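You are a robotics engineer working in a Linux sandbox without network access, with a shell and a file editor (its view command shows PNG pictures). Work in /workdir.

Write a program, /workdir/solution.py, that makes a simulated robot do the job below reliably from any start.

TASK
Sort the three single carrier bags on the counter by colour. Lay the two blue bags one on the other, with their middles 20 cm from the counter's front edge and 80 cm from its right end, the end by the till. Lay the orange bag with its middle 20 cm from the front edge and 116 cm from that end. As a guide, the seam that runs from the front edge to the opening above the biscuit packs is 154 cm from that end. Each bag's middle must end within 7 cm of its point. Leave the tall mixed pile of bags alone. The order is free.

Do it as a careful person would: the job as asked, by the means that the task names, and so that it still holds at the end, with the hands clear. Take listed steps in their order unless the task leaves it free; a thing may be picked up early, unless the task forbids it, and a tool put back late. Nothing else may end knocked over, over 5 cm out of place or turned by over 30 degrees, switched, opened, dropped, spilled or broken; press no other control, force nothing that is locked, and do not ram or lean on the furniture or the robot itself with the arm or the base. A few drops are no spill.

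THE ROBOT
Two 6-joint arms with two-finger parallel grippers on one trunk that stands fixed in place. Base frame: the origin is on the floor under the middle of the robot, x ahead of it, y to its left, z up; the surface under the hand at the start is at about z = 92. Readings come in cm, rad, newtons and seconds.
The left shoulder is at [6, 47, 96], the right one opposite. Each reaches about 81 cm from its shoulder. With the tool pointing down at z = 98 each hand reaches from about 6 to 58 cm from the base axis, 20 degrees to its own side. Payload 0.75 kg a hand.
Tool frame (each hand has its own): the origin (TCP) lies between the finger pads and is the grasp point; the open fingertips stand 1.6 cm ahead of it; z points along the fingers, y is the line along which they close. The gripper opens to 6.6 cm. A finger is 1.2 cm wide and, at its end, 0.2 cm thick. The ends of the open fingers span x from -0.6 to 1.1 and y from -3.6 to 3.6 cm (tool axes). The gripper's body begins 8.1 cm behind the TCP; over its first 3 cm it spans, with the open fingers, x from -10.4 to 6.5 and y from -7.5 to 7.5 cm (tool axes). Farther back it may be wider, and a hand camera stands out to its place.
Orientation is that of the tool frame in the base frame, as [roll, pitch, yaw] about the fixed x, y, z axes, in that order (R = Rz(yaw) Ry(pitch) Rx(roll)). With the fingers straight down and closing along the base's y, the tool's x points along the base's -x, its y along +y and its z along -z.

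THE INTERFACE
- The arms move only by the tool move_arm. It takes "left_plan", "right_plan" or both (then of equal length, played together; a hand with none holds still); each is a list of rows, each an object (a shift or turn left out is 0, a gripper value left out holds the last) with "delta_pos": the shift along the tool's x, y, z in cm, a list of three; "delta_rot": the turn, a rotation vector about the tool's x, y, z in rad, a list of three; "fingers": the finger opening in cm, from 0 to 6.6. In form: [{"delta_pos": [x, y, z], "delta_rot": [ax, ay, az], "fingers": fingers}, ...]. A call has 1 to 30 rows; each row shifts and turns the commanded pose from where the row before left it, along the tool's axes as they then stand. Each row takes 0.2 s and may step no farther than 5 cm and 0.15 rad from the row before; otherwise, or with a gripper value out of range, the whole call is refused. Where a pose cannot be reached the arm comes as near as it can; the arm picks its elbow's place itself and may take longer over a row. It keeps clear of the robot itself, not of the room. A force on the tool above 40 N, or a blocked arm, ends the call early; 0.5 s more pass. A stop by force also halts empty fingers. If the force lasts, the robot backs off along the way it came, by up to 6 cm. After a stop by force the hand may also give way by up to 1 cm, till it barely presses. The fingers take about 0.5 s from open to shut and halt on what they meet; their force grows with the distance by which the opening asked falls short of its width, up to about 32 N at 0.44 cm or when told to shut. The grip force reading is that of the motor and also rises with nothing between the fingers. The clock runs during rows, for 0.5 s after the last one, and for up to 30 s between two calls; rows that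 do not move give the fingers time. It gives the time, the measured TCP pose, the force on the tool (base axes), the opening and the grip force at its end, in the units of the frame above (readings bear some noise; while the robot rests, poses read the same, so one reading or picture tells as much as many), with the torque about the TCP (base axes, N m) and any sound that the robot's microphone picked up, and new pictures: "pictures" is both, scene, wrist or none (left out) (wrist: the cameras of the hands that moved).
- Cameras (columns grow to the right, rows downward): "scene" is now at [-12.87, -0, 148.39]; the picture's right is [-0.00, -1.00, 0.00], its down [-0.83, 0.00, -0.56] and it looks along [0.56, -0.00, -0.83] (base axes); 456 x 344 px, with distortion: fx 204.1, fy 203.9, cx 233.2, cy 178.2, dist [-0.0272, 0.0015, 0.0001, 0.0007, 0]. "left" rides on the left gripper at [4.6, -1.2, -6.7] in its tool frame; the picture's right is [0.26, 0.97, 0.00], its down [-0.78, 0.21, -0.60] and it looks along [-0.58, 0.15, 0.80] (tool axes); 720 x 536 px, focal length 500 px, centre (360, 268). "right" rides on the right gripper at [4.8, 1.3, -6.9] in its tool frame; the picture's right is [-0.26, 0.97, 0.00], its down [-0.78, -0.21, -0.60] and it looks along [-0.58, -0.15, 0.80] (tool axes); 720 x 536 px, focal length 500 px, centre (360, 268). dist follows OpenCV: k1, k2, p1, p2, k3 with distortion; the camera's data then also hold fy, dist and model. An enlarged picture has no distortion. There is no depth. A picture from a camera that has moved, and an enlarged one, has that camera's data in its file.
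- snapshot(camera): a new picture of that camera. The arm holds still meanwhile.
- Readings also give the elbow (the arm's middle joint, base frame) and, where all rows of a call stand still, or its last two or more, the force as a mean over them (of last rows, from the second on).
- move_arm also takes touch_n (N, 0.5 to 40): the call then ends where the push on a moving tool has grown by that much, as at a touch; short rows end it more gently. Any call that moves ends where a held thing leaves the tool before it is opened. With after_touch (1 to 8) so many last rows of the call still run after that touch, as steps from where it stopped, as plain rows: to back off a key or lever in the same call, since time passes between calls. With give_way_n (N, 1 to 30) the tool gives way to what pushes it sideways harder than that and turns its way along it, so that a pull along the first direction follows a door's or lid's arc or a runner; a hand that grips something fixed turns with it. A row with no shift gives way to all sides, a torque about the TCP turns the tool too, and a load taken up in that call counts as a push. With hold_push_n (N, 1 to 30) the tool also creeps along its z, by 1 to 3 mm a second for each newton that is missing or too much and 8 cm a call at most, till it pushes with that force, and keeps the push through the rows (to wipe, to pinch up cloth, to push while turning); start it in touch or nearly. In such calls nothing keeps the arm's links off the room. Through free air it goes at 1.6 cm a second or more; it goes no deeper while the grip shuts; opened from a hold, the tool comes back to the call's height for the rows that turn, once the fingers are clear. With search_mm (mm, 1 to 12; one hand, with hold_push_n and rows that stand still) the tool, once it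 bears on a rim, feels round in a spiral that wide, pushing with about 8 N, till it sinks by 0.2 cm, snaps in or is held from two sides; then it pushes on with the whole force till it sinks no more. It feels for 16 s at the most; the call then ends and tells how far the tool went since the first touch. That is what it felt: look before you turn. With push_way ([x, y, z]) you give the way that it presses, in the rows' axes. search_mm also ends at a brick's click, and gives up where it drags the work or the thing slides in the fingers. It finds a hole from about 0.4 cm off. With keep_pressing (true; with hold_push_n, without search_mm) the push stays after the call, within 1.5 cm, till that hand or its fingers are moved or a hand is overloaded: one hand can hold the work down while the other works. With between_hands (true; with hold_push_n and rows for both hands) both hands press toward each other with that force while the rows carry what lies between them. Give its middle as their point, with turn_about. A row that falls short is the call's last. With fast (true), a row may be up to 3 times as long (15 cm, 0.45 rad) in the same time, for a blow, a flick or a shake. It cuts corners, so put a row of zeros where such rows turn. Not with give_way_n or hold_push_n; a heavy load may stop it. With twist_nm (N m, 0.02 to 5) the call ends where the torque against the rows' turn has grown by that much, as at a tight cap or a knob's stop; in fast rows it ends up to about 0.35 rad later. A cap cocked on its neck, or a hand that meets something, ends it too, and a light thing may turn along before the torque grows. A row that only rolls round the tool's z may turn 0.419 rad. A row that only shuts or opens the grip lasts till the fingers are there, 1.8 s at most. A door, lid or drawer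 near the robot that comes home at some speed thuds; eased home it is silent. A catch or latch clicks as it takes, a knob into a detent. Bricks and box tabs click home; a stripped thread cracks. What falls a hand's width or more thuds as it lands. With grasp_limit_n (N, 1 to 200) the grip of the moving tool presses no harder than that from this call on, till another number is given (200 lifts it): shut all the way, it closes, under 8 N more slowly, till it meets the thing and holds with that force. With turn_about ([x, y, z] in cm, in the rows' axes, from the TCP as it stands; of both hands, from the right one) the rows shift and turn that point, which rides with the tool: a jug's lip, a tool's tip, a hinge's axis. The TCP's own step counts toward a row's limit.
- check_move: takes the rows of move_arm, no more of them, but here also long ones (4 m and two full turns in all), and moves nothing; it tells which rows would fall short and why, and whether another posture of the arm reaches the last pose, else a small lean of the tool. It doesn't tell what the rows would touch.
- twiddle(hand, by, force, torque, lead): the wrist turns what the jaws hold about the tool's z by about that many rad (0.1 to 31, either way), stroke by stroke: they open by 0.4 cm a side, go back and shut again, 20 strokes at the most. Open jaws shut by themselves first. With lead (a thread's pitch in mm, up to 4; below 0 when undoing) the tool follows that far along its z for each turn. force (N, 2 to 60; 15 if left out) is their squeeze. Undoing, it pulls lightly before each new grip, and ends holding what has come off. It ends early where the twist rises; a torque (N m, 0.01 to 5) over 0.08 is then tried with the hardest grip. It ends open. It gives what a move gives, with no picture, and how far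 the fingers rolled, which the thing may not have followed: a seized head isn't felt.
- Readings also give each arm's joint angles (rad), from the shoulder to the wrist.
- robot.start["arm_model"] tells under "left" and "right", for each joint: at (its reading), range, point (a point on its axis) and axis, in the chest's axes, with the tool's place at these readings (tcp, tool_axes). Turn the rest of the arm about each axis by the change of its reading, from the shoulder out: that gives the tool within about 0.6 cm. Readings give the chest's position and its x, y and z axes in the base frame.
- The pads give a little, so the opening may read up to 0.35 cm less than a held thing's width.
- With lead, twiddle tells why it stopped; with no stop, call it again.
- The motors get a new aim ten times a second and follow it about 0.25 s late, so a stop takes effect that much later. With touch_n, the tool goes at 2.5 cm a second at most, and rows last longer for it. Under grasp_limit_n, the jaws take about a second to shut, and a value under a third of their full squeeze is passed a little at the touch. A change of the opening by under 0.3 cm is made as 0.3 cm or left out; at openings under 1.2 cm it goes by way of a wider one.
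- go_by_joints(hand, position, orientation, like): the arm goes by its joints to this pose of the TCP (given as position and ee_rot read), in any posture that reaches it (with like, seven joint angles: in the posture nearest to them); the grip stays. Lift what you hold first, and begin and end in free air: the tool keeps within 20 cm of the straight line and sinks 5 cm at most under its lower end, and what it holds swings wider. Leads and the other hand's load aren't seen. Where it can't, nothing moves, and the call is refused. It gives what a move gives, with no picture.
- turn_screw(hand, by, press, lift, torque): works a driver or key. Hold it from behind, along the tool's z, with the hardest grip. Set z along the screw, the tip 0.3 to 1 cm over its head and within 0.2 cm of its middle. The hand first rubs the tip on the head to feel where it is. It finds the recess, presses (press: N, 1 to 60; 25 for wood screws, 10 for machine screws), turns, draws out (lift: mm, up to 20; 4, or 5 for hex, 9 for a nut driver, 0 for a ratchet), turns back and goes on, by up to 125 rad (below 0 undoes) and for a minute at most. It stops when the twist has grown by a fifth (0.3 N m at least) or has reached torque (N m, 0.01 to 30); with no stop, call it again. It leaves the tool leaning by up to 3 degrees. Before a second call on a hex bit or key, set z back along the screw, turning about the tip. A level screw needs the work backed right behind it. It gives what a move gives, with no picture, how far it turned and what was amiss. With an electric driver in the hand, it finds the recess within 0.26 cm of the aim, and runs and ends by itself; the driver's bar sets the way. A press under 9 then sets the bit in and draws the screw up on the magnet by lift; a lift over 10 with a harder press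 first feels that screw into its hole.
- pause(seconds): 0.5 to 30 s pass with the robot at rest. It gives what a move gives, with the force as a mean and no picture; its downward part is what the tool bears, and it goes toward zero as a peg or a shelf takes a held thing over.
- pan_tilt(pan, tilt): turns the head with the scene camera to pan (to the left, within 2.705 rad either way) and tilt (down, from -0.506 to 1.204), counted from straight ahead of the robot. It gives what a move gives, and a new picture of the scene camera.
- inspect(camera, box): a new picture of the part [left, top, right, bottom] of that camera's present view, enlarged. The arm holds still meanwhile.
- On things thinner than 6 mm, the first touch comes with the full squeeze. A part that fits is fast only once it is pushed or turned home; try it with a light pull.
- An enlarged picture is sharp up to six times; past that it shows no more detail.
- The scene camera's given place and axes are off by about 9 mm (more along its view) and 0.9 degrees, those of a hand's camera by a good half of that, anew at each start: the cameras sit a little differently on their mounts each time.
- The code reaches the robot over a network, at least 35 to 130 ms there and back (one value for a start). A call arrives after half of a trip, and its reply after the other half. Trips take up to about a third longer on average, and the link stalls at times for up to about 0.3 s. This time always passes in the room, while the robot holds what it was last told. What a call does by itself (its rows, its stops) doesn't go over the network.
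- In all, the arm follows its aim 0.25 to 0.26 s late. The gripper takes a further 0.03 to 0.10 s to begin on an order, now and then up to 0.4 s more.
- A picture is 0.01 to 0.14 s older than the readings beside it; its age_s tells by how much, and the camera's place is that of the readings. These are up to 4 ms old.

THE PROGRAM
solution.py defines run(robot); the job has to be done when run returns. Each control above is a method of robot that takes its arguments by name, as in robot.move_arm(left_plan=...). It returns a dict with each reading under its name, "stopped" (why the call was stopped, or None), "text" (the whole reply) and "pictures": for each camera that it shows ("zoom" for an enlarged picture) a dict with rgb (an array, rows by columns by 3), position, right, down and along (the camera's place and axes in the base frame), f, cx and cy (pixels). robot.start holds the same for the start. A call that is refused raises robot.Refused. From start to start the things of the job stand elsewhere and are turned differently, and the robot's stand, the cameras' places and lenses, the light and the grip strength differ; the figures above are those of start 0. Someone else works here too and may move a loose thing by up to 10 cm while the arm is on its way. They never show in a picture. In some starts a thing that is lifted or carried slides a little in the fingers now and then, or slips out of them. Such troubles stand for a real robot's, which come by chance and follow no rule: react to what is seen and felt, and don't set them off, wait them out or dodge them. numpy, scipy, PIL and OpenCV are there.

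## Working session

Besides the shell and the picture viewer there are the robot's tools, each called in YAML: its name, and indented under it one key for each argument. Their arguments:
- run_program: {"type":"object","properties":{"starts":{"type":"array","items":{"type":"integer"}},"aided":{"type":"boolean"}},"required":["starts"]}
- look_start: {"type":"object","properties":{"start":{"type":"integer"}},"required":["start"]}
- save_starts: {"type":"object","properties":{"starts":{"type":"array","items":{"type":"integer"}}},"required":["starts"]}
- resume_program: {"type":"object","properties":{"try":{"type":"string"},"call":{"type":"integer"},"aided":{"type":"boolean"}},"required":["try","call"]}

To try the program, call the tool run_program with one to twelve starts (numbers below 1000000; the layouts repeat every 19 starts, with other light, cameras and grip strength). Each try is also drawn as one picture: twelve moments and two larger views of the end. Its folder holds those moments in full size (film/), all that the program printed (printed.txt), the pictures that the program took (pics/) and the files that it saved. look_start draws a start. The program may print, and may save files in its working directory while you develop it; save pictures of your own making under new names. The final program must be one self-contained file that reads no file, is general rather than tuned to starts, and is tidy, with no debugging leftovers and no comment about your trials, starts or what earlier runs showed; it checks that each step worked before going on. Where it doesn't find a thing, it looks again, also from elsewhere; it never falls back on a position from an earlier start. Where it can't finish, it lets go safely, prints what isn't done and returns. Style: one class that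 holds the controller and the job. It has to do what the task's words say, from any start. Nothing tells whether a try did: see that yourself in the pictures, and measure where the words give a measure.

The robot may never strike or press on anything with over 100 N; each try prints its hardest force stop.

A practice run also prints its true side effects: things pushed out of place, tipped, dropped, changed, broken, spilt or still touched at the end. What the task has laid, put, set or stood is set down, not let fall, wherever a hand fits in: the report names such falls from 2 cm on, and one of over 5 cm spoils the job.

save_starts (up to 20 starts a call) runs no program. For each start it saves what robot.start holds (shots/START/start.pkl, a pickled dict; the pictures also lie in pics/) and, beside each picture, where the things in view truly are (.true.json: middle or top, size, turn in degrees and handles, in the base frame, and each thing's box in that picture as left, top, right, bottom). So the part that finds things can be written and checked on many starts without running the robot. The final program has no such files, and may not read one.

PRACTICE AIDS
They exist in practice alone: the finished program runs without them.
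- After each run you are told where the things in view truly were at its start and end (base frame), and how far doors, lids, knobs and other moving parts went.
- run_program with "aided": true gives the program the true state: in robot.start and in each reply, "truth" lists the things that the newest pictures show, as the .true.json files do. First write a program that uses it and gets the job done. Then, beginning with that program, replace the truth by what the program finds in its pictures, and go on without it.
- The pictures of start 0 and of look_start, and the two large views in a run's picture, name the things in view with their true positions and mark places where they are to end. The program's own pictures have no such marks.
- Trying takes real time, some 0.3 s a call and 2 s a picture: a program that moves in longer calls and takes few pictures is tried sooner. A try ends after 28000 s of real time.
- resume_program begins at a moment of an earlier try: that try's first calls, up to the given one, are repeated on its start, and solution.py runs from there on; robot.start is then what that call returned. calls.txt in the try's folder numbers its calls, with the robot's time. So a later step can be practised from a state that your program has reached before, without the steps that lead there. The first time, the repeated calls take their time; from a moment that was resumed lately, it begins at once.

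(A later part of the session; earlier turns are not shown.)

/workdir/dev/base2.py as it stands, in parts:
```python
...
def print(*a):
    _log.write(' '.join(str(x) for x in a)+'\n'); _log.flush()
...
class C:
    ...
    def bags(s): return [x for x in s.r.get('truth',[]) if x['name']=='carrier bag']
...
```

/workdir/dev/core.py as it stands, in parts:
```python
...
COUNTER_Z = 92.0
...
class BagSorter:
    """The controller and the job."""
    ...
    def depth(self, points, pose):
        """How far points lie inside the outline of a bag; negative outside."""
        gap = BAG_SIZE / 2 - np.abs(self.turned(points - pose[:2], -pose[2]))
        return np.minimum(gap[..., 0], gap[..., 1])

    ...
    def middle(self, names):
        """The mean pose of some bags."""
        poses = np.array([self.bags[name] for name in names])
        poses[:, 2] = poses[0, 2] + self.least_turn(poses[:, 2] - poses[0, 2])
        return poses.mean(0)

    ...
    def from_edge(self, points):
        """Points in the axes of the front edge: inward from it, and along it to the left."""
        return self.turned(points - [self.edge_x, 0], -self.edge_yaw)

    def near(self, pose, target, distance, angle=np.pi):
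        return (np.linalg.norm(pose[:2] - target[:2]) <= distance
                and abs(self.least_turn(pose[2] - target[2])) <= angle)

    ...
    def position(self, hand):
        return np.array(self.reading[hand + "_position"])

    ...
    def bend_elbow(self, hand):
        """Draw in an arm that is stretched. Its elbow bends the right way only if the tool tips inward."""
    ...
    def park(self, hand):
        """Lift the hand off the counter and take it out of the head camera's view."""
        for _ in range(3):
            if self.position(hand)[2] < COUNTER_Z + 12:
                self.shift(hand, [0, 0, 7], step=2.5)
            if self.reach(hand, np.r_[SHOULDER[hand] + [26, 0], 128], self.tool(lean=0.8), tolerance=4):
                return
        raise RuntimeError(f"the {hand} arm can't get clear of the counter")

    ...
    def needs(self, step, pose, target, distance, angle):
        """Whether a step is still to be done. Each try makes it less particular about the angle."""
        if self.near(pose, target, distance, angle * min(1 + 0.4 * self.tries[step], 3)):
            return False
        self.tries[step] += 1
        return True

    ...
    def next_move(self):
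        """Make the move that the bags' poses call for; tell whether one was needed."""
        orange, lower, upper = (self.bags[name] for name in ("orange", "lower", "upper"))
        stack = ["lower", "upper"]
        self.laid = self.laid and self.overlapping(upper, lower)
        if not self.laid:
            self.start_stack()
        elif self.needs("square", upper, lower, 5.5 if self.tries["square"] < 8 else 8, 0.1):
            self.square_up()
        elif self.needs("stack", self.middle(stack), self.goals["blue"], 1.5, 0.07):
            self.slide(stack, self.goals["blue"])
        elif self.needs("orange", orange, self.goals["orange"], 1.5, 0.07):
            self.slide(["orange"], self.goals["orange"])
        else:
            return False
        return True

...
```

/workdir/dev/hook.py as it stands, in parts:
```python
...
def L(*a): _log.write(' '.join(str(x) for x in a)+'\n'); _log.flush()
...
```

resume_program:
  try: "runs/025_start115"
  call: 2

```text
start 115: the program ran to its end; ended at 7 s after 3 calls; force stops 1, the hardest at 40 N; side effects: none; picture: runs/032_start115/film.png
truly, at the start (base frame, cm): carrier bag middle [58.0, 1.0, 92.1], its own corners [[39.4, 15.7, 92.1], [39.4, -13.7, 92.1], [73.4, -13.8, 92.1], [73.4, 15.7, 92.1]], 100% lying open; packing counter top [64.0, -37.5, 92.0], turned -90.0 degrees; carrier bag middle [60.0, -34.0, 92.1], its own corners [[41.1, -19.6, 92.1], [41.7, -49.1, 92.1], [75.6, -48.5, 92.1], [75.1, -19.0, 92.1]], 100% lying open; carrier bag middle [43.0, -69.0, 92.1], its own corners [[24.0, -54.8, 92.1], [24.8, -84.3, 92.1], [58.8, -83.3, 92.1], [58.0, -53.8, 92.1]], 100% lying open; spares drawer middle [34.2, 9.0, 82.8], slid to 0.0 (shut 0.0, open 25.0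); stationery drawer middle [34.2, -36.5, 82.8], slid to 0.0 (shut 0.0, open 25.0)
truly, at the end (base frame, cm): carrier bag middle [58.0, 1.0, 92.1], its own corners [[39.4, 15.7, 92.1], [39.4, -13.7, 92.1], [73.4, -13.8, 92.1], [73.4, 15.7, 92.1]], 100% lying open; packing counter top [64.0, -37.5, 92.0], turned -90.0 degrees; carrier bag middle [60.0, -34.0, 92.1], its own corners [[41.1, -19.6, 92.1], [41.7, -49.1, 92.1], [75.6, -48.5, 92.1], [75.1, -19.0, 92.1]], 100% lying open; carrier bag middle [43.0, -69.0, 92.1], its own corners [[24.0, -54.8, 92.1], [24.8, -84.3, 92.1], [58.8, -83.3, 92.1], [58.0, -53.8, 92.1]], 100% lying open; stationery drawer middle [34.2, -36.5, 82.8], slid to 0.0 (shut 0.0, open 25.0)
truly, parts that move: spares drawer slides from 0 (shut) to 250 (open) mm: 0 at the start, 0 to 0 on the way, 0 at the end; stationery drawer slides from 0 (shut) to 250 (open) mm: 0 at the start, 0 to 0 on the way, 0 at the end
```

resume_program:
  try: "runs/029_start12"
  call: 8

```text
start 12: the program crashed; ended at 17 s after 9 calls; force stops 0; side effects: none; picture: runs/033_start12/film.png
truly, at the start (base frame, cm): carrier bag middle [63.0, 1.0, 92.1], its own corners [[44.4, 15.7, 92.1], [44.4, -13.7, 92.1], [78.4, -13.8, 92.1], [78.4, 15.7, 92.1]], 100% lying open; packing counter top [69.0, -37.5, 92.0], turned -90.0 degrees; carrier bag middle [65.0, -34.0, 92.1], its own corners [[46.1, -19.6, 92.1], [46.7, -49.1, 92.1], [80.6, -48.5, 92.1], [80.1, -19.0, 92.1]], 100% lying open; carrier bag middle [48.0, -69.0, 92.1], its own corners [[29.0, -54.8, 92.1], [29.8, -84.3, 92.1], [63.8, -83.3, 92.1], [63.0, -53.8, 92.1]], 100% lying open; spares drawer middle [39.2, 9.0, 82.8], slid to 0.0 (shut 0.0, open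 25.0); stationery drawer middle [39.2, -36.5, 82.8], slid to 0.0 (shut 0.0, open 25.0)
truly, at the end (base frame, cm): carrier bag middle [63.0, 1.0, 92.1], its own corners [[44.4, 15.7, 92.1], [44.4, -13.7, 92.1], [78.4, -13.8, 92.1], [78.4, 15.7, 92.1]], 100% lying open; packing counter top [69.0, -37.5, 92.0], turned -90.0 degrees; carrier bag middle [65.0, -34.0, 92.1], its own corners [[46.1, -19.6, 92.1], [46.7, -49.1, 92.1], [80.6, -48.5, 92.1], [80.1, -19.0, 92.1]], 100% lying open; carrier bag middle [48.0, -69.0, 92.1], its own corners [[29.0, -54.8, 92.1], [29.8, -84.3, 92.1], [63.8, -83.3, 92.1], [63.0, -53.8, 92.1]], 100% lying open; stationery drawer middle [39.2, -36.5, 82.8], slid to 0.0 (shut 0.0, open 25.0)
truly, parts that move: spares drawer slides from 0 (shut) to 250 (open) mm: 0 at the start, 0 to 0 on the way, 0 at the end; stationery drawer slides from 0 (shut) to 250 (open) mm: 0 at the start, 0 to 0 on the way, 0 at the end
Traceback (most recent call last):
  File "solution.py", line 610, in run
    s.bend_elbow(hand); s.park(hand)
                        ~~~~~~^^^^^^
  File "solution.py", line 166, in park
    raise RuntimeError(f"the {hand} arm can't get clear of the counter")
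RuntimeError: the left arm can't get clear of the counter
```

run_program:
  starts: [115,12]

```text
start 115: the program ran to its end; ended at 4 s after 2 calls; force stops 0; side effects: none; picture: runs/034_start115/film.png
truly, at the start (base frame, cm): carrier bag middle [58.0, 1.0, 92.1], its own corners [[39.4, 15.7, 92.1], [39.4, -13.7, 92.1], [73.4, -13.8, 92.1], [73.4, 15.7, 92.1]], 100% lying open; packing counter top [64.0, -37.5, 92.0], turned -90.0 degrees; carrier bag middle [60.0, -34.0, 92.1], its own corners [[41.1, -19.6, 92.1], [41.7, -49.1, 92.1], [75.6, -48.5, 92.1], [75.1, -19.0, 92.1]], 100% lying open; carrier bag middle [43.0, -69.0, 92.1], its own corners [[24.0, -54.8, 92.1], [24.8, -84.3, 92.1], [58.8, -83.3, 92.1], [58.0, -53.8, 92.1]], 100% lying open; spares drawer middle [34.2, 9.0, 82.8], slid to 0.0 (shut 0.0, open 25.0); stationery drawer middle [34.2, -36.5, 82.8], slid to 0.0 (shut 0.0, open 25.0)
truly, at the end (base frame, cm): carrier bag middle [58.0, 1.0, 92.1], its own corners [[39.4, 15.7, 92.1], [39.4, -13.7, 92.1], [73.4, -13.8, 92.1], [73.4, 15.7, 92.1]], 100% lying open; packing counter top [64.0, -37.5, 92.0], turned -90.0 degrees; carrier bag middle [60.0, -34.0, 92.1], its own corners [[41.1, -19.6, 92.1], [41.7, -49.1, 92.1], [75.6, -48.5, 92.1], [75.1, -19.0, 92.1]], 100% lying open; carrier bag middle [43.0, -69.0, 92.1], its own corners [[24.0, -54.8, 92.1], [24.8, -84.3, 92.1], [58.8, -83.3, 92.1], [58.0, -53.8, 92.1]], 100% lying open; stationery drawer middle [34.2, -36.5, 82.8], slid to 0.0 (shut 0.0, open 25.0)
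truly, parts that move: spares drawer slides from 0 (shut) to 250 (open) mm: 0 at the start, 0 to 0 on the way, 0 at the end; stationery drawer slides from 0 (shut) to 250 (open) mm: 0 at the start, 0 to 0 on the way, 0 at the end

start 12: the program ran to its end; ended at 4 s after 2 calls; force stops 0; side effects: none; picture: runs/034_start12/film.png
truly, at the start (base frame, cm): carrier bag middle [63.0, 1.0, 92.1], its own corners [[44.4, 15.7, 92.1], [44.4, -13.7, 92.1], [78.4, -13.8, 92.1], [78.4, 15.7, 92.1]], 100% lying open; packing counter top [69.0, -37.5, 92.0], turned -90.0 degrees; carrier bag middle [65.0, -34.0, 92.1], its own corners [[46.1, -19.6, 92.1], [46.7, -49.1, 92.1], [80.6, -48.5, 92.1], [80.1, -19.0, 92.1]], 100% lying open; carrier bag middle [48.0, -69.0, 92.1], its own corners [[29.0, -54.8, 92.1], [29.8, -84.3, 92.1], [63.8, -83.3, 92.1], [63.0, -53.8, 92.1]], 100% lying open; spares drawer middle [39.2, 9.0, 82.8], slid to 0.0 (shut 0.0, open 25.0); stationery drawer middle [39.2, -36.5, 82.8], slid to 0.0 (shut 0.0, open 25.0)
truly, at the end (base frame, cm): carrier bag middle [63.0, 1.0, 92.1], its own corners [[44.4, 15.7, 92.1], [44.4, -13.7, 92.1], [78.4, -13.8, 92.1], [78.4, 15.7, 92.1]], 100% lying open; packing counter top [69.0, -37.5, 92.0], turned -90.0 degrees; carrier bag middle [65.0, -34.0, 92.1], its own corners [[46.1, -19.6, 92.1], [46.7, -49.1, 92.1], [80.6, -48.5, 92.1], [80.1, -19.0, 92.1]], 100% lying open; carrier bag middle [48.0, -69.0, 92.1], its own corners [[29.0, -54.8, 92.1], [29.8, -84.3, 92.1], [63.8, -83.3, 92.1], [63.0, -53.8, 92.1]], 100% lying open; stationery drawer middle [39.2, -36.5, 82.8], slid to 0.0 (shut 0.0, open 25.0)
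truly, parts that move: spares drawer slides from 0 (shut) to 250 (open) mm: 0 at the start, 0 to 0 on the way, 0 at the end; stationery drawer slides from 0 (shut) to 250 (open) mm: 0 at the start, 0 to 0 on the way, 0 at the end
```

```bash
cd /workdir && tail -n 8 runs/03[2-9]*/log.txt
```

```text
==> runs/032_start115/log.txt <==
2.8  [ 29.74   1.93 108.57] [1.103, 0.873, 0.0, 0.065, -0.052, 2.206, 1.068] [-2.9, 7.2, -5.0] ['w 1 (row 1: joint 3, 5 at its end (1 is at the shoulder); short by 1.5 cm and 0.07 rad)']
4.2  [ 27.75   5.42 108.48] [1.103, 0.681, 0.0, 0.463, -0.042, 2.194, 1.073] [8.5, -17.7, 7.6] []
7.2  [ 31.95  47.6  127.66] [-0.07, -0.602, 0.0, 1.534, 0.063, 1.438, -0.044] [1.4, 0.1, -5.2] []

==> runs/033_start12/log.txt <==
8.6  [ 28.93   1.07 107.62] [1.108, 0.906, 0.0, 0.03, -0.002, 2.21, 1.108] [5.3, -12.4, 11.4] ['w 3 (row 3: joint 5 at its end (1 is at the shoulder); short by 1.3 cm and 0.07 rad)']
9.4  [ 28.93   1.07 107.62] [1.108, 0.906, 0.0, 0.03, -0.002, 2.21, 1.108] [5.3, -11.0, 11.5] ['w 1 (row 1: joint 5 at its end (1 is at the shoulder); short by 1.1 cm and 0.052 rad)']
10.2  [ 28.93   1.07 107.61] [1.108, 0.908, 0.0, 0.028, -0.002, 2.211, 1.108] [5.1, -10.8, 9.9] ['w 1 (row 1: joint 5 at its end (1 is at the shoulder); short by 1.1 cm and 0.052 rad)']
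13.9 stopped in row 13 (left hand): [ 36.89  27.91 133.26] [0.876, 0.4, 0.0, 0.017, -0.81, 2.22, 0.084] [-2.5, 3.4, -8.4] ['w 13 (row 13: joint 5 at its end (1 is at the shoulder); short by 3.0 cm and 0.035 rad)']
14.7  [ 36.9   27.91 133.26] [0.876, 0.4, 0.0, 0.019, -0.81, 2.22, 0.084] [-2.7, 3.6, -8.2] ['w 1 (row 1: joint 3, 5 at its end (1 is at the shoulder); short by 3.3 cm and 0.052 rad)']
15.4  [ 36.9   27.91 133.25] [0.876, 0.4, 0.0, 0.019, -0.81, 2.22, 0.084] [-2.6, 2.7, -6.7] ['w 1 (row 1: joint 3, 5 at its end (1 is at the shoulder); short by 3.4 cm and 0.052 rad)']
16.2  [ 36.91  27.9  133.25] [0.876, 0.4, 0.0, 0.019, -0.81, 2.22, 0.084] [-2.0, 1.6, -7.1] ['w 1 (row 1: joint 3, 5 at its end (1 is at the shoulder); short by 3.4 cm and 0.052 rad)']
17.0  [ 36.91  27.9  133.25] [0.876, 0.4, 0.0, 0.019, -0.81, 2.22, 0.084] [-2.7, 1.8, -6.6] ['w 1 (row 1: joint 3, 5 at its end (1 is at the shoulder); short by 3.5 cm and 0.052 rad)']

==> runs/034_start115/log.txt <==
1.2  [ 27.24   4.43 106.57] [1.108, 0.719, 0.0, 0.461, 0.0, 2.183, 1.105] [13.2, -25.4, 9.8] []
4.3  [ 31.8   48.17 128.05] [-0.131, -0.602, 0.0, 1.525, 0.113, 1.443, -0.087] [2.7, -1.6, -1.5] []

==> runs/034_start12/log.txt <==
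1.2  [ 27.2    4.34 106.58] [1.108, 0.73, 0.0, 0.44, 0.003, 2.194, 1.108] [12.0, -25.2, 7.1] []
4.2  [ 31.93  48.25 127.83] [-0.145, -0.6, 0.0, 1.532, 0.126, 1.438, -0.101] [0.5, 1.2, -5.9] []
```

```bash
cd /workdir && python3 - <<'EOF'
s=open('dev/core.py').read()
s=s.replace('''        for _ in range(3):
            if self.position(hand)[2] < COUNTER_Z + 12:''','''        self.bend_elbow(hand)
        for _ in range(3):
            if self.position(hand)[2] < COUNTER_Z + 12:''')
open('dev/core.py','w').write(s)
EOF
cat dev/core.py dev/hook.py > solution.py; grep -v -e '^      ' -e undist runs/025_start116/log.txt
```

```text
LOOK t=7 orange(56.7 1.7 -0) lower(58.6 -33.4 1) upper(41.5 -68.3 2)  
LOOK t=16 orange(56.7 1.0 -0) lower(58.7 -34.2 1) upper(41.6 -69.3 1)  
mount [0.4 0.2 0. ] [0.2 0.4 0. ] edge 23.25 0.0 {'blue': '(43.2 -35.0 0)', 'orange': '(43.2 1.0 0)'}
SLIDE ['orange'] (43.2 10.0 0) 0
   press left [43. 10.] far 52 lever [-13.7   9. ] way [-13.4   9. ] swing [-0.2]
LOOK t=35 orange(42.8 9.5 -2) lower(58.7 -34.2 1) upper(41.6 -69.3 1)  
SLIDE ['upper'] (33.9 -75.5 0) 0
   press right [ 43. -69.] far 43 lever [1.4 0.3] way [-7.8 -6.2] swing [-1.4]
LOOK t=48 orange(42.8 9.5 -2) lower(58.7 -34.2 1) upper(33.1 -75.1 -0)  
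SLIDE ['lower'] (43.3 -42.0 0) 0
   press right [ 54. -37.] far 49 lever [-4.7 -2.8] way [-15.5  -7.7] swing [-1.2]
LOOK t=62 orange(42.8 9.5 -2) lower(42.9 -42.2 2) upper(33.1 -75.1 -0)  
DRAW
LOOK t=88 orange(42.8 9.5 -2) lower(42.9 -42.2 2) upper(36.1 -71.0 -31)  
SLIDE ['upper'] (43.7 -63.2 2) 0
   press right [ 42. -84.] far 55 lever [  5.9 -13. ] way [13.8 13.3] swing [33.6]
LOOK t=103 orange(42.8 9.5 -2) lower(42.9 -42.1 2) upper(43.3 -64.6 8)  
SLIDE ['upper'] (43.1 -46.6 2) 1
   press right [ 43. -77.] far 48 lever [ -0.3 -12.4] way [-1.5 18.1] swing [-4.5]
LOOK t=118 orange(42.8 9.5 -2) lower(43.1 -39.0 0) upper(42.6 -47.3 4)  
SLIDE ['upper'] (43.1 -35.3 0) 1
   press right [ 41. -60.] far 37 lever [ -1.6 -12.7] way [-0.3 12.2] swing [-3.9]
LOOK t=131 orange(42.8 9.5 -2) lower(43.5 -30.1 -1) upper(42.9 -35.9 2)  
SLIDE ['upper'] (43.5 -30.8 -1) 1
   press right [ 39. -48.] far 33 lever [ -3.9 -12.1] way [-0.1  5.3] swing [-3.2]
LOOK t=143 orange(42.8 9.5 -2) lower(44.0 -25.6 -4) upper(43.3 -31.4 0)  
SLIDE ['upper'] (43.9 -26.1 -4) 1
   press right [ 39. -44.] far 34 lever [ -4.3 -12.6] way [-0.3  5.7] swing [-4.]
LOOK t=154 orange(42.8 9.7 -3) lower(44.6 -21.2 -5) upper(43.5 -26.5 -2)  
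SLIDE ['lower', 'upper'] (43.2 -35.0 0) 0
   press right [ 43. -20.] far 46 lever [-1.   3.8] way [ -1.  -11.2] swing [3.5]
LOOK t=168 orange(42.8 9.7 -3) lower(43.4 -32.3 -2) upper(42.7 -37.8 1)  
SLIDE ['upper'] (43.4 -33.5 -2) 1
   press right [ 38. -50.] far 32 lever [ -4.7 -12.2] way [0.1 4.6] swing [-2.9]
LOOK t=179 orange(42.8 9.7 -3) lower(44.2 -28.5 -5) upper(43.4 -34.0 -1)  
SLIDE ['upper'] (44.1 -29.8 -5) 1
   press right [ 38. -46.] far 32 lever [ -5.4 -12. ] way [-0.1  4.6] swing [-3.7]
LOOK t=191 orange(42.8 9.7 -3) lower(45.1 -24.8 -8) upper(43.8 -30.2 -4)  
SLIDE ['upper'] (44.9 -26.1 -8) 1
   press right [ 37. -42.] far 33 lever [ -6.8 -11.8] way [0.3 4.6] swing [-3.8]
LOOK t=202 orange(42.8 9.9 -4) lower(46.1 -22.0 -9) upper(44.9 -26.5 -8)  
SLIDE ['lower', 'upper'] (43.2 -35.0 0) 0
   press right [ 42. -24.] far 43 lever [-3.5  0.2] way [ -2.3 -11.3] swing [8.5]
LOOK t=215 orange(42.8 9.9 -4) lower(43.5 -33.3 -9) upper(42.4 -37.9 -6)  
SLIDE ['lower', 'upper'] (43.2 -35.0 0) 0
   press right [ 54. -46.] far 50 lever [ 11.1 -10.4] way [1.6 2.2] swing [4.8]
LOOK t=227 orange(42.8 9.9 -4) lower(44.3 -31.9 -6) upper(43.4 -36.7 -3)  
SLIDE ['orange'] (43.2 1.0 0) 0
   press left [41. 20.] far 50 lever [-1.8 10.1] way [-0.2 -9. ] swing [3.4]
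LOOK t=240 orange(42.9 1.0 -2) lower(44.3 -32.0 -6) upper(43.4 -36.7 -3)  
```

View /workdir/runs/025_start116/film.png

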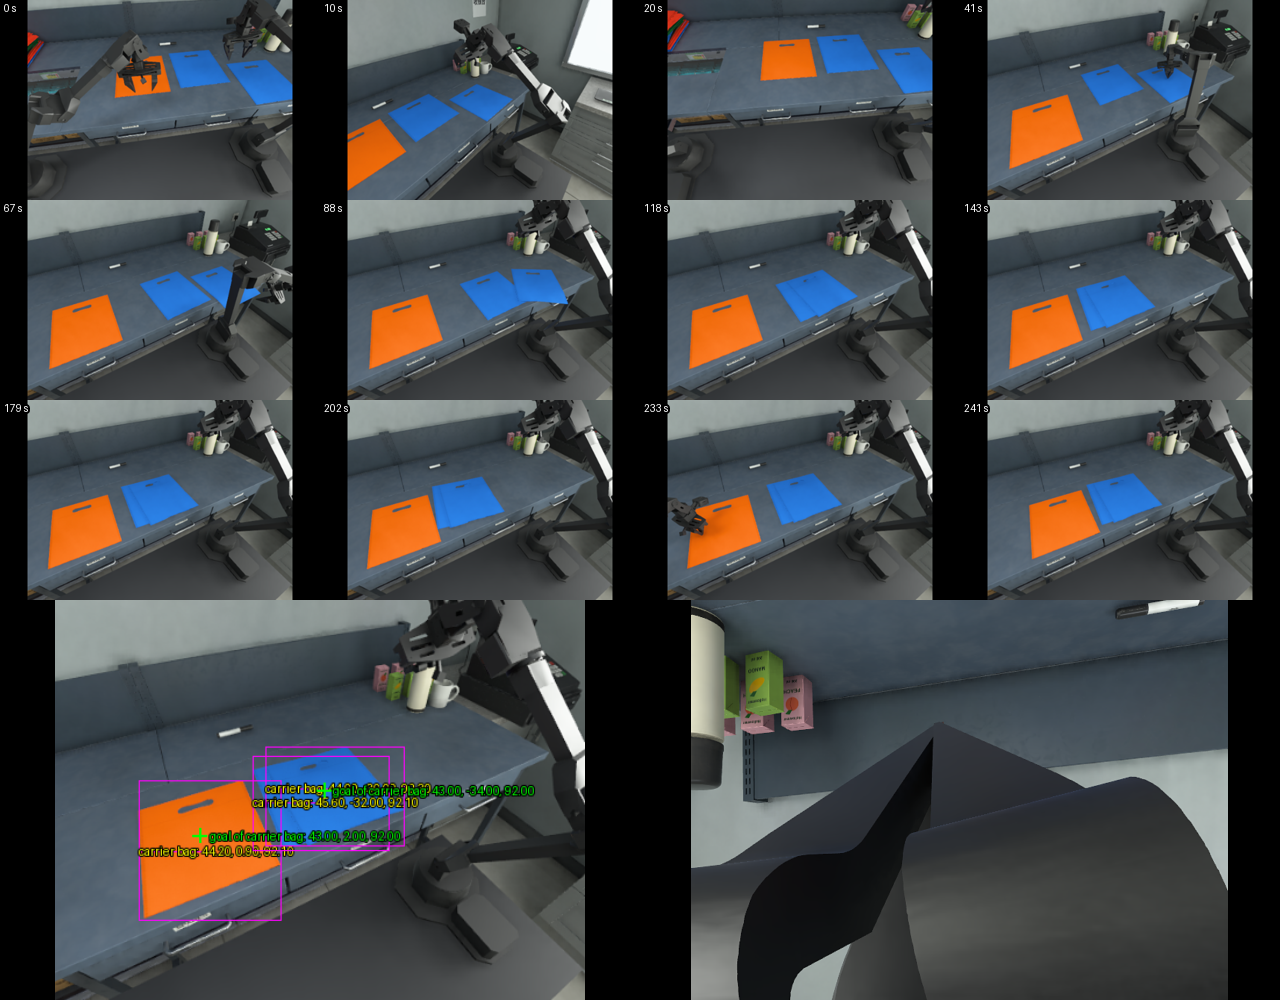

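```bash
cd /workdir && python3 - <<'EOF'
s=open('dev/core.py').read()
s=s.replace('''        elif self.needs("square", upper, lower, 5.5 if self.tries["square"] < 8 else 8, 0.1):''','''        elif self.needs("square", upper, lower, np.interp(self.tries["square"], [4, 9], [5.5, 8]), 0.1):''')
open('dev/core.py','w').write(s)
EOF
cat dev/core.py dev/hook.py > solution.py
cat > dev/scan.py <<'EOF'
import re,sys,glob,numpy as np
for f in sorted(sum([glob.glob('runs/%s*/log.txt'%a) for a in sys.argv[1:]],[])):
    prev=None; act=None; notes=[]; dr=[]
    for l in open(f):
        if l.startswith('SLIDE'):
            act=(re.findall(r"'(\w+)'",l),np.array(re.search(r'\((.*?)\)',l).group(1).split(),float),l.strip()[-1])
        elif l.startswith('DRAW'): act=(['upper'],None,'d')
        elif l.startswith('LOOK'):
            cur={k:np.array(v.split(),float) for k,v in re.findall(r'(\w+)\((.*?)\)',l)}
            if prev and act:
                for k in cur:
                    d=np.linalg.norm((cur[k]-prev[k])[:2])
                    if k not in act[0] and d>1.5 and not (k=='lower' and act[2]=='1'): notes.append('%s moved %.1f during %s'%(k,d,act[0]))
                if act[1] is not None:
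                    e=np.linalg.norm(np.mean([cur[k][:2] for k in act[0]],0)-act[1][:2])
                    if e>2.5: notes.append('%s missed by %.1f'%(act[0],e))
                else: dr.append((cur['upper']-cur['lower']).round(1).tolist())
            prev=cur
    print(f[5:-8],dr,notes)
EOF
python3 dev/scan.py 021 022 025
```

```text
numpy/_core/fromnumeric.py:3860: RuntimeWarning: Mean of empty slice.
  return _methods._mean(a, axis=axis, dtype=dtype,
numpy/_core/_methods.py:144: RuntimeWarning: invalid value encountered in scalar divide
  ret = ret.dtype.type(ret / rcount)
Traceback (most recent call last):
  File "/workdir/dev/scan.py", line 15, in <module>
    e=np.linalg.norm(np.mean([cur[k][:2] for k in act[0]],0)-act[1][:2])
                              ~~~^^^
KeyError: 'room'
```

```bash
cd /workdir && python3 dev/scan.py 022 025
```

```text
022_start100 [] []
022_start101 [[-5.6, -26.5, -29.0]] ["orange moved 2.6 during ['upper']"]
022_start102 [[-6.6, -26.8, -31.0]] ["orange moved 3.1 during ['upper']"]
022_start103 [[-6.1, -25.2, -26.0]] ["orange moved 4.3 during ['upper']"]
022_start104 [[-6.6, -28.4, -38.0]] ["orange moved 2.6 during ['upper']"]
022_start105 [[-5.3, -24.7, -22.0]] ["orange moved 4.2 during ['upper']"]
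022_start106 [[-4.7, -23.8, -21.0]] ["orange moved 2.9 during ['upper']"]
022_start107 [[-5.6, -25.5, -22.0]] []
025_start100 [[-5.2, -25.2, -26.0]] ["orange moved 1.7 during ['upper']"]
025_start108 [[-4.9, -24.4, -22.0]] ["orange moved 4.5 during ['upper']"]
025_start109 [[-5.6, -26.2, -27.0]] ["orange moved 3.5 during ['upper']"]
025_start110 [[-5.5, -28.0, -37.0]] []
025_start111 [[-5.7, -25.5, -27.0]] []
025_start112 [[-4.5, -25.4, -25.0]] ["orange moved 3.6 during ['upper']"]
025_start113 [[-6.3, -27.7, -25.0]] []
025_start114 [[-4.9, -25.4, -25.0]] ["orange moved 3.8 during ['upper']"]
025_start115 [] []
025_start116 [[-6.8, -28.8, -33.0]] []
025_start117 [[-3.3, -23.2, -19.0]] ["orange moved 1.9 during ['upper']"]
025_start118 [[-5.7, -26.5, -29.0]] ["orange moved 3.9 during ['upper']"]
```

```bash
cd /workdir && for s in 022_start101 025_start108; do grep -v -e '^      ' -e undist runs/$s/log.txt | tail -19; done
```

```text
LOOK t=105 orange(43.1 9.5 -2) lower(42.9 -42.1 2) upper(44.0 -63.3 3)  
SLIDE ['upper'] (43.0 -45.3 2) 1
   press right [ 45. -76.] far 49 lever [  1.  -12.7] way [-1.1 18. ] swing [0.7]
LOOK t=120 orange(43.1 9.5 -2) lower(42.9 -38.4 1) upper(43.6 -45.7 -0)  
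SLIDE ['upper'] (42.9 -36.5 1) 1
   press right [ 45. -58.] far 41 lever [  1.4 -12.3] way [-0.5  9.2] swing [1.2]
LOOK t=132 orange(43.1 9.5 -2) lower(42.4 -30.1 1) upper(43.1 -36.8 0)  
SLIDE ['upper'] (42.4 -29.0 1) 1
   press right [ 45. -49.] far 39 lever [  1.9 -12.2] way [-0.6  7.9] swing [1.3]
LOOK t=145 orange(43.1 9.5 -2) lower(41.7 -22.8 1) upper(42.4 -29.5 1)  
SLIDE ['upper'] (41.7 -21.9 1) 1
   press right [ 44. -42.] far 39 lever [  1.6 -12.5] way [-0.7  7.6] swing [0.6]
LOOK t=158 orange(43.2 12.1 -0) lower(41.6 -18.2 -0) upper(42.3 -22.3 -1)  
SLIDE ['lower', 'upper'] (43.1 -35.0 -0) 0
   press right [ 42. -23.] far 43 lever [ 0.  -2.8] way [  1.1 -14.8] swing [0.5]
LOOK t=172 orange(43.2 11.9 -1) lower(42.2 -32.5 5) upper(43.3 -37.0 4)  
SLIDE ['orange'] (43.1 1.0 -0) 0
   press left [43. 23.] far 51 lever [-0.2 11.1] way [ -0.2 -11. ] swing [0.8]
LOOK t=186 orange(43.3 1.1 -0) lower(42.2 -32.5 5) upper(43.3 -37.0 4)  
LOOK t=118 orange(48.0 9.6 -2) lower(47.9 -38.1 1) upper(48.6 -45.4 1)  
SLIDE ['upper'] (47.9 -36.2 1) 1
   press right [ 50. -58.] far 45 lever [  1.4 -12.6] way [-0.7  9.2] swing [0.6]
LOOK t=131 orange(48.0 9.6 -2) lower(47.4 -29.3 0) upper(48.1 -36.6 0)  
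SLIDE ['upper'] (47.4 -27.5 0) 1
   press right [ 49. -49.] far 43 lever [  0.9 -12.4] way [-0.7  9.1] swing [-0.1]
LOOK t=144 orange(48.0 9.6 -2) lower(46.6 -21.2 -0) upper(47.3 -27.7 0)  
SLIDE ['upper'] (46.6 -20.6 -0) 1
   press right [ 48. -40.] far 44 lever [  0.7 -12.3] way [-0.8  7.1] swing [-0.8]
LOOK t=156 orange(47.9 14.1 -2) lower(46.3 -16.5 -2) upper(46.6 -21.0 -0)  
SLIDE ['lower', 'upper'] (48.5 -35.1 0) 0
   press right [ 46. -17.] far 50 lever [-0.5  1.8] way [  2.  -16.4] swing [1.]
LOOK t=171 orange(47.9 13.9 -2) lower(48.2 -32.3 -1) upper(48.6 -37.6 -0)  
SLIDE ['orange'] (48.5 0.9 0) 0
   press left [47. 25.] far 54 lever [-0.9 11.1] way [  0.3 -13.1] swing [1.6]
LOOK t=185 orange(50.7 1.3 11) lower(48.2 -32.4 -1) upper(48.6 -37.6 -0)  
SLIDE ['orange'] (48.5 0.9 0) 0
   press right [ 41. -12.] far 49 lever [ -9.7 -13.3] way [-4.6  1.8] swing [-8.3]
LOOK t=199 orange(47.8 1.5 4) lower(48.2 -32.3 -1) upper(48.6 -37.6 -0)  
```

```bash
cd /workdir && cat > dev/pert.py <<'EOF'

class Pert(Dbg):
    n=0; busy=False
    def __init__(s,robot):
        super().__init__(robot)
        s.rng=np.random.default_rng(int(abs(robot.start['right_position'][1]*1000+robot.start['head pan, tilt'][1]*1e5)) if 'head pan, tilt' in robot.start else int(abs(robot.start['right_position'][1]*1000+robot.start['right_position'][2]*1e5)))
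        s.when=set(s.rng.choice(10,2,replace=False).tolist())
    def shove(s,names):
        s.n+=1
        if s.n-1 not in s.when: return
        if s.laid and names!=['orange']: names=['lower','upper']
        if len(names)==2 and not s.near(s.bags['lower'],s.bags['upper'],12): return
        m=s.middle(names)
        for _ in range(100):
            a=s.rng.uniform(0,2*np.pi); d=np.array([np.cos(a),np.sin(a),0])*10; d[2]=s.rng.normal()*0.15
            if s.from_edge((m+d)[:2])[0]<12: continue
            if any(np.minimum(s.depth(s.grid,s.bags[n]+d),s.depth(s.grid,s.bags[o])).max()>-0.5 for n in names for o in s.bags if o not in names): continue
            break
        else: return
        old={k:v.copy() for k,v in s.bags.items()}
        L('PERT',s.n-1,names,d)
        try: BagSorter.slide(s,names,m+d)
        except RuntimeError as e: L('  no',e)
        s.bags=old
    def slide(s,names,end,*a):
        s.shove(names); return super().slide(names,end,*a)
    def draw_across(s):
        s.shove(['upper']); super().draw_across()
def run(robot):
    Pert(robot).run()
EOF
cat dev/core.py dev/hook.py dev/pert.py > solution.py
```

```text
(no output)
```

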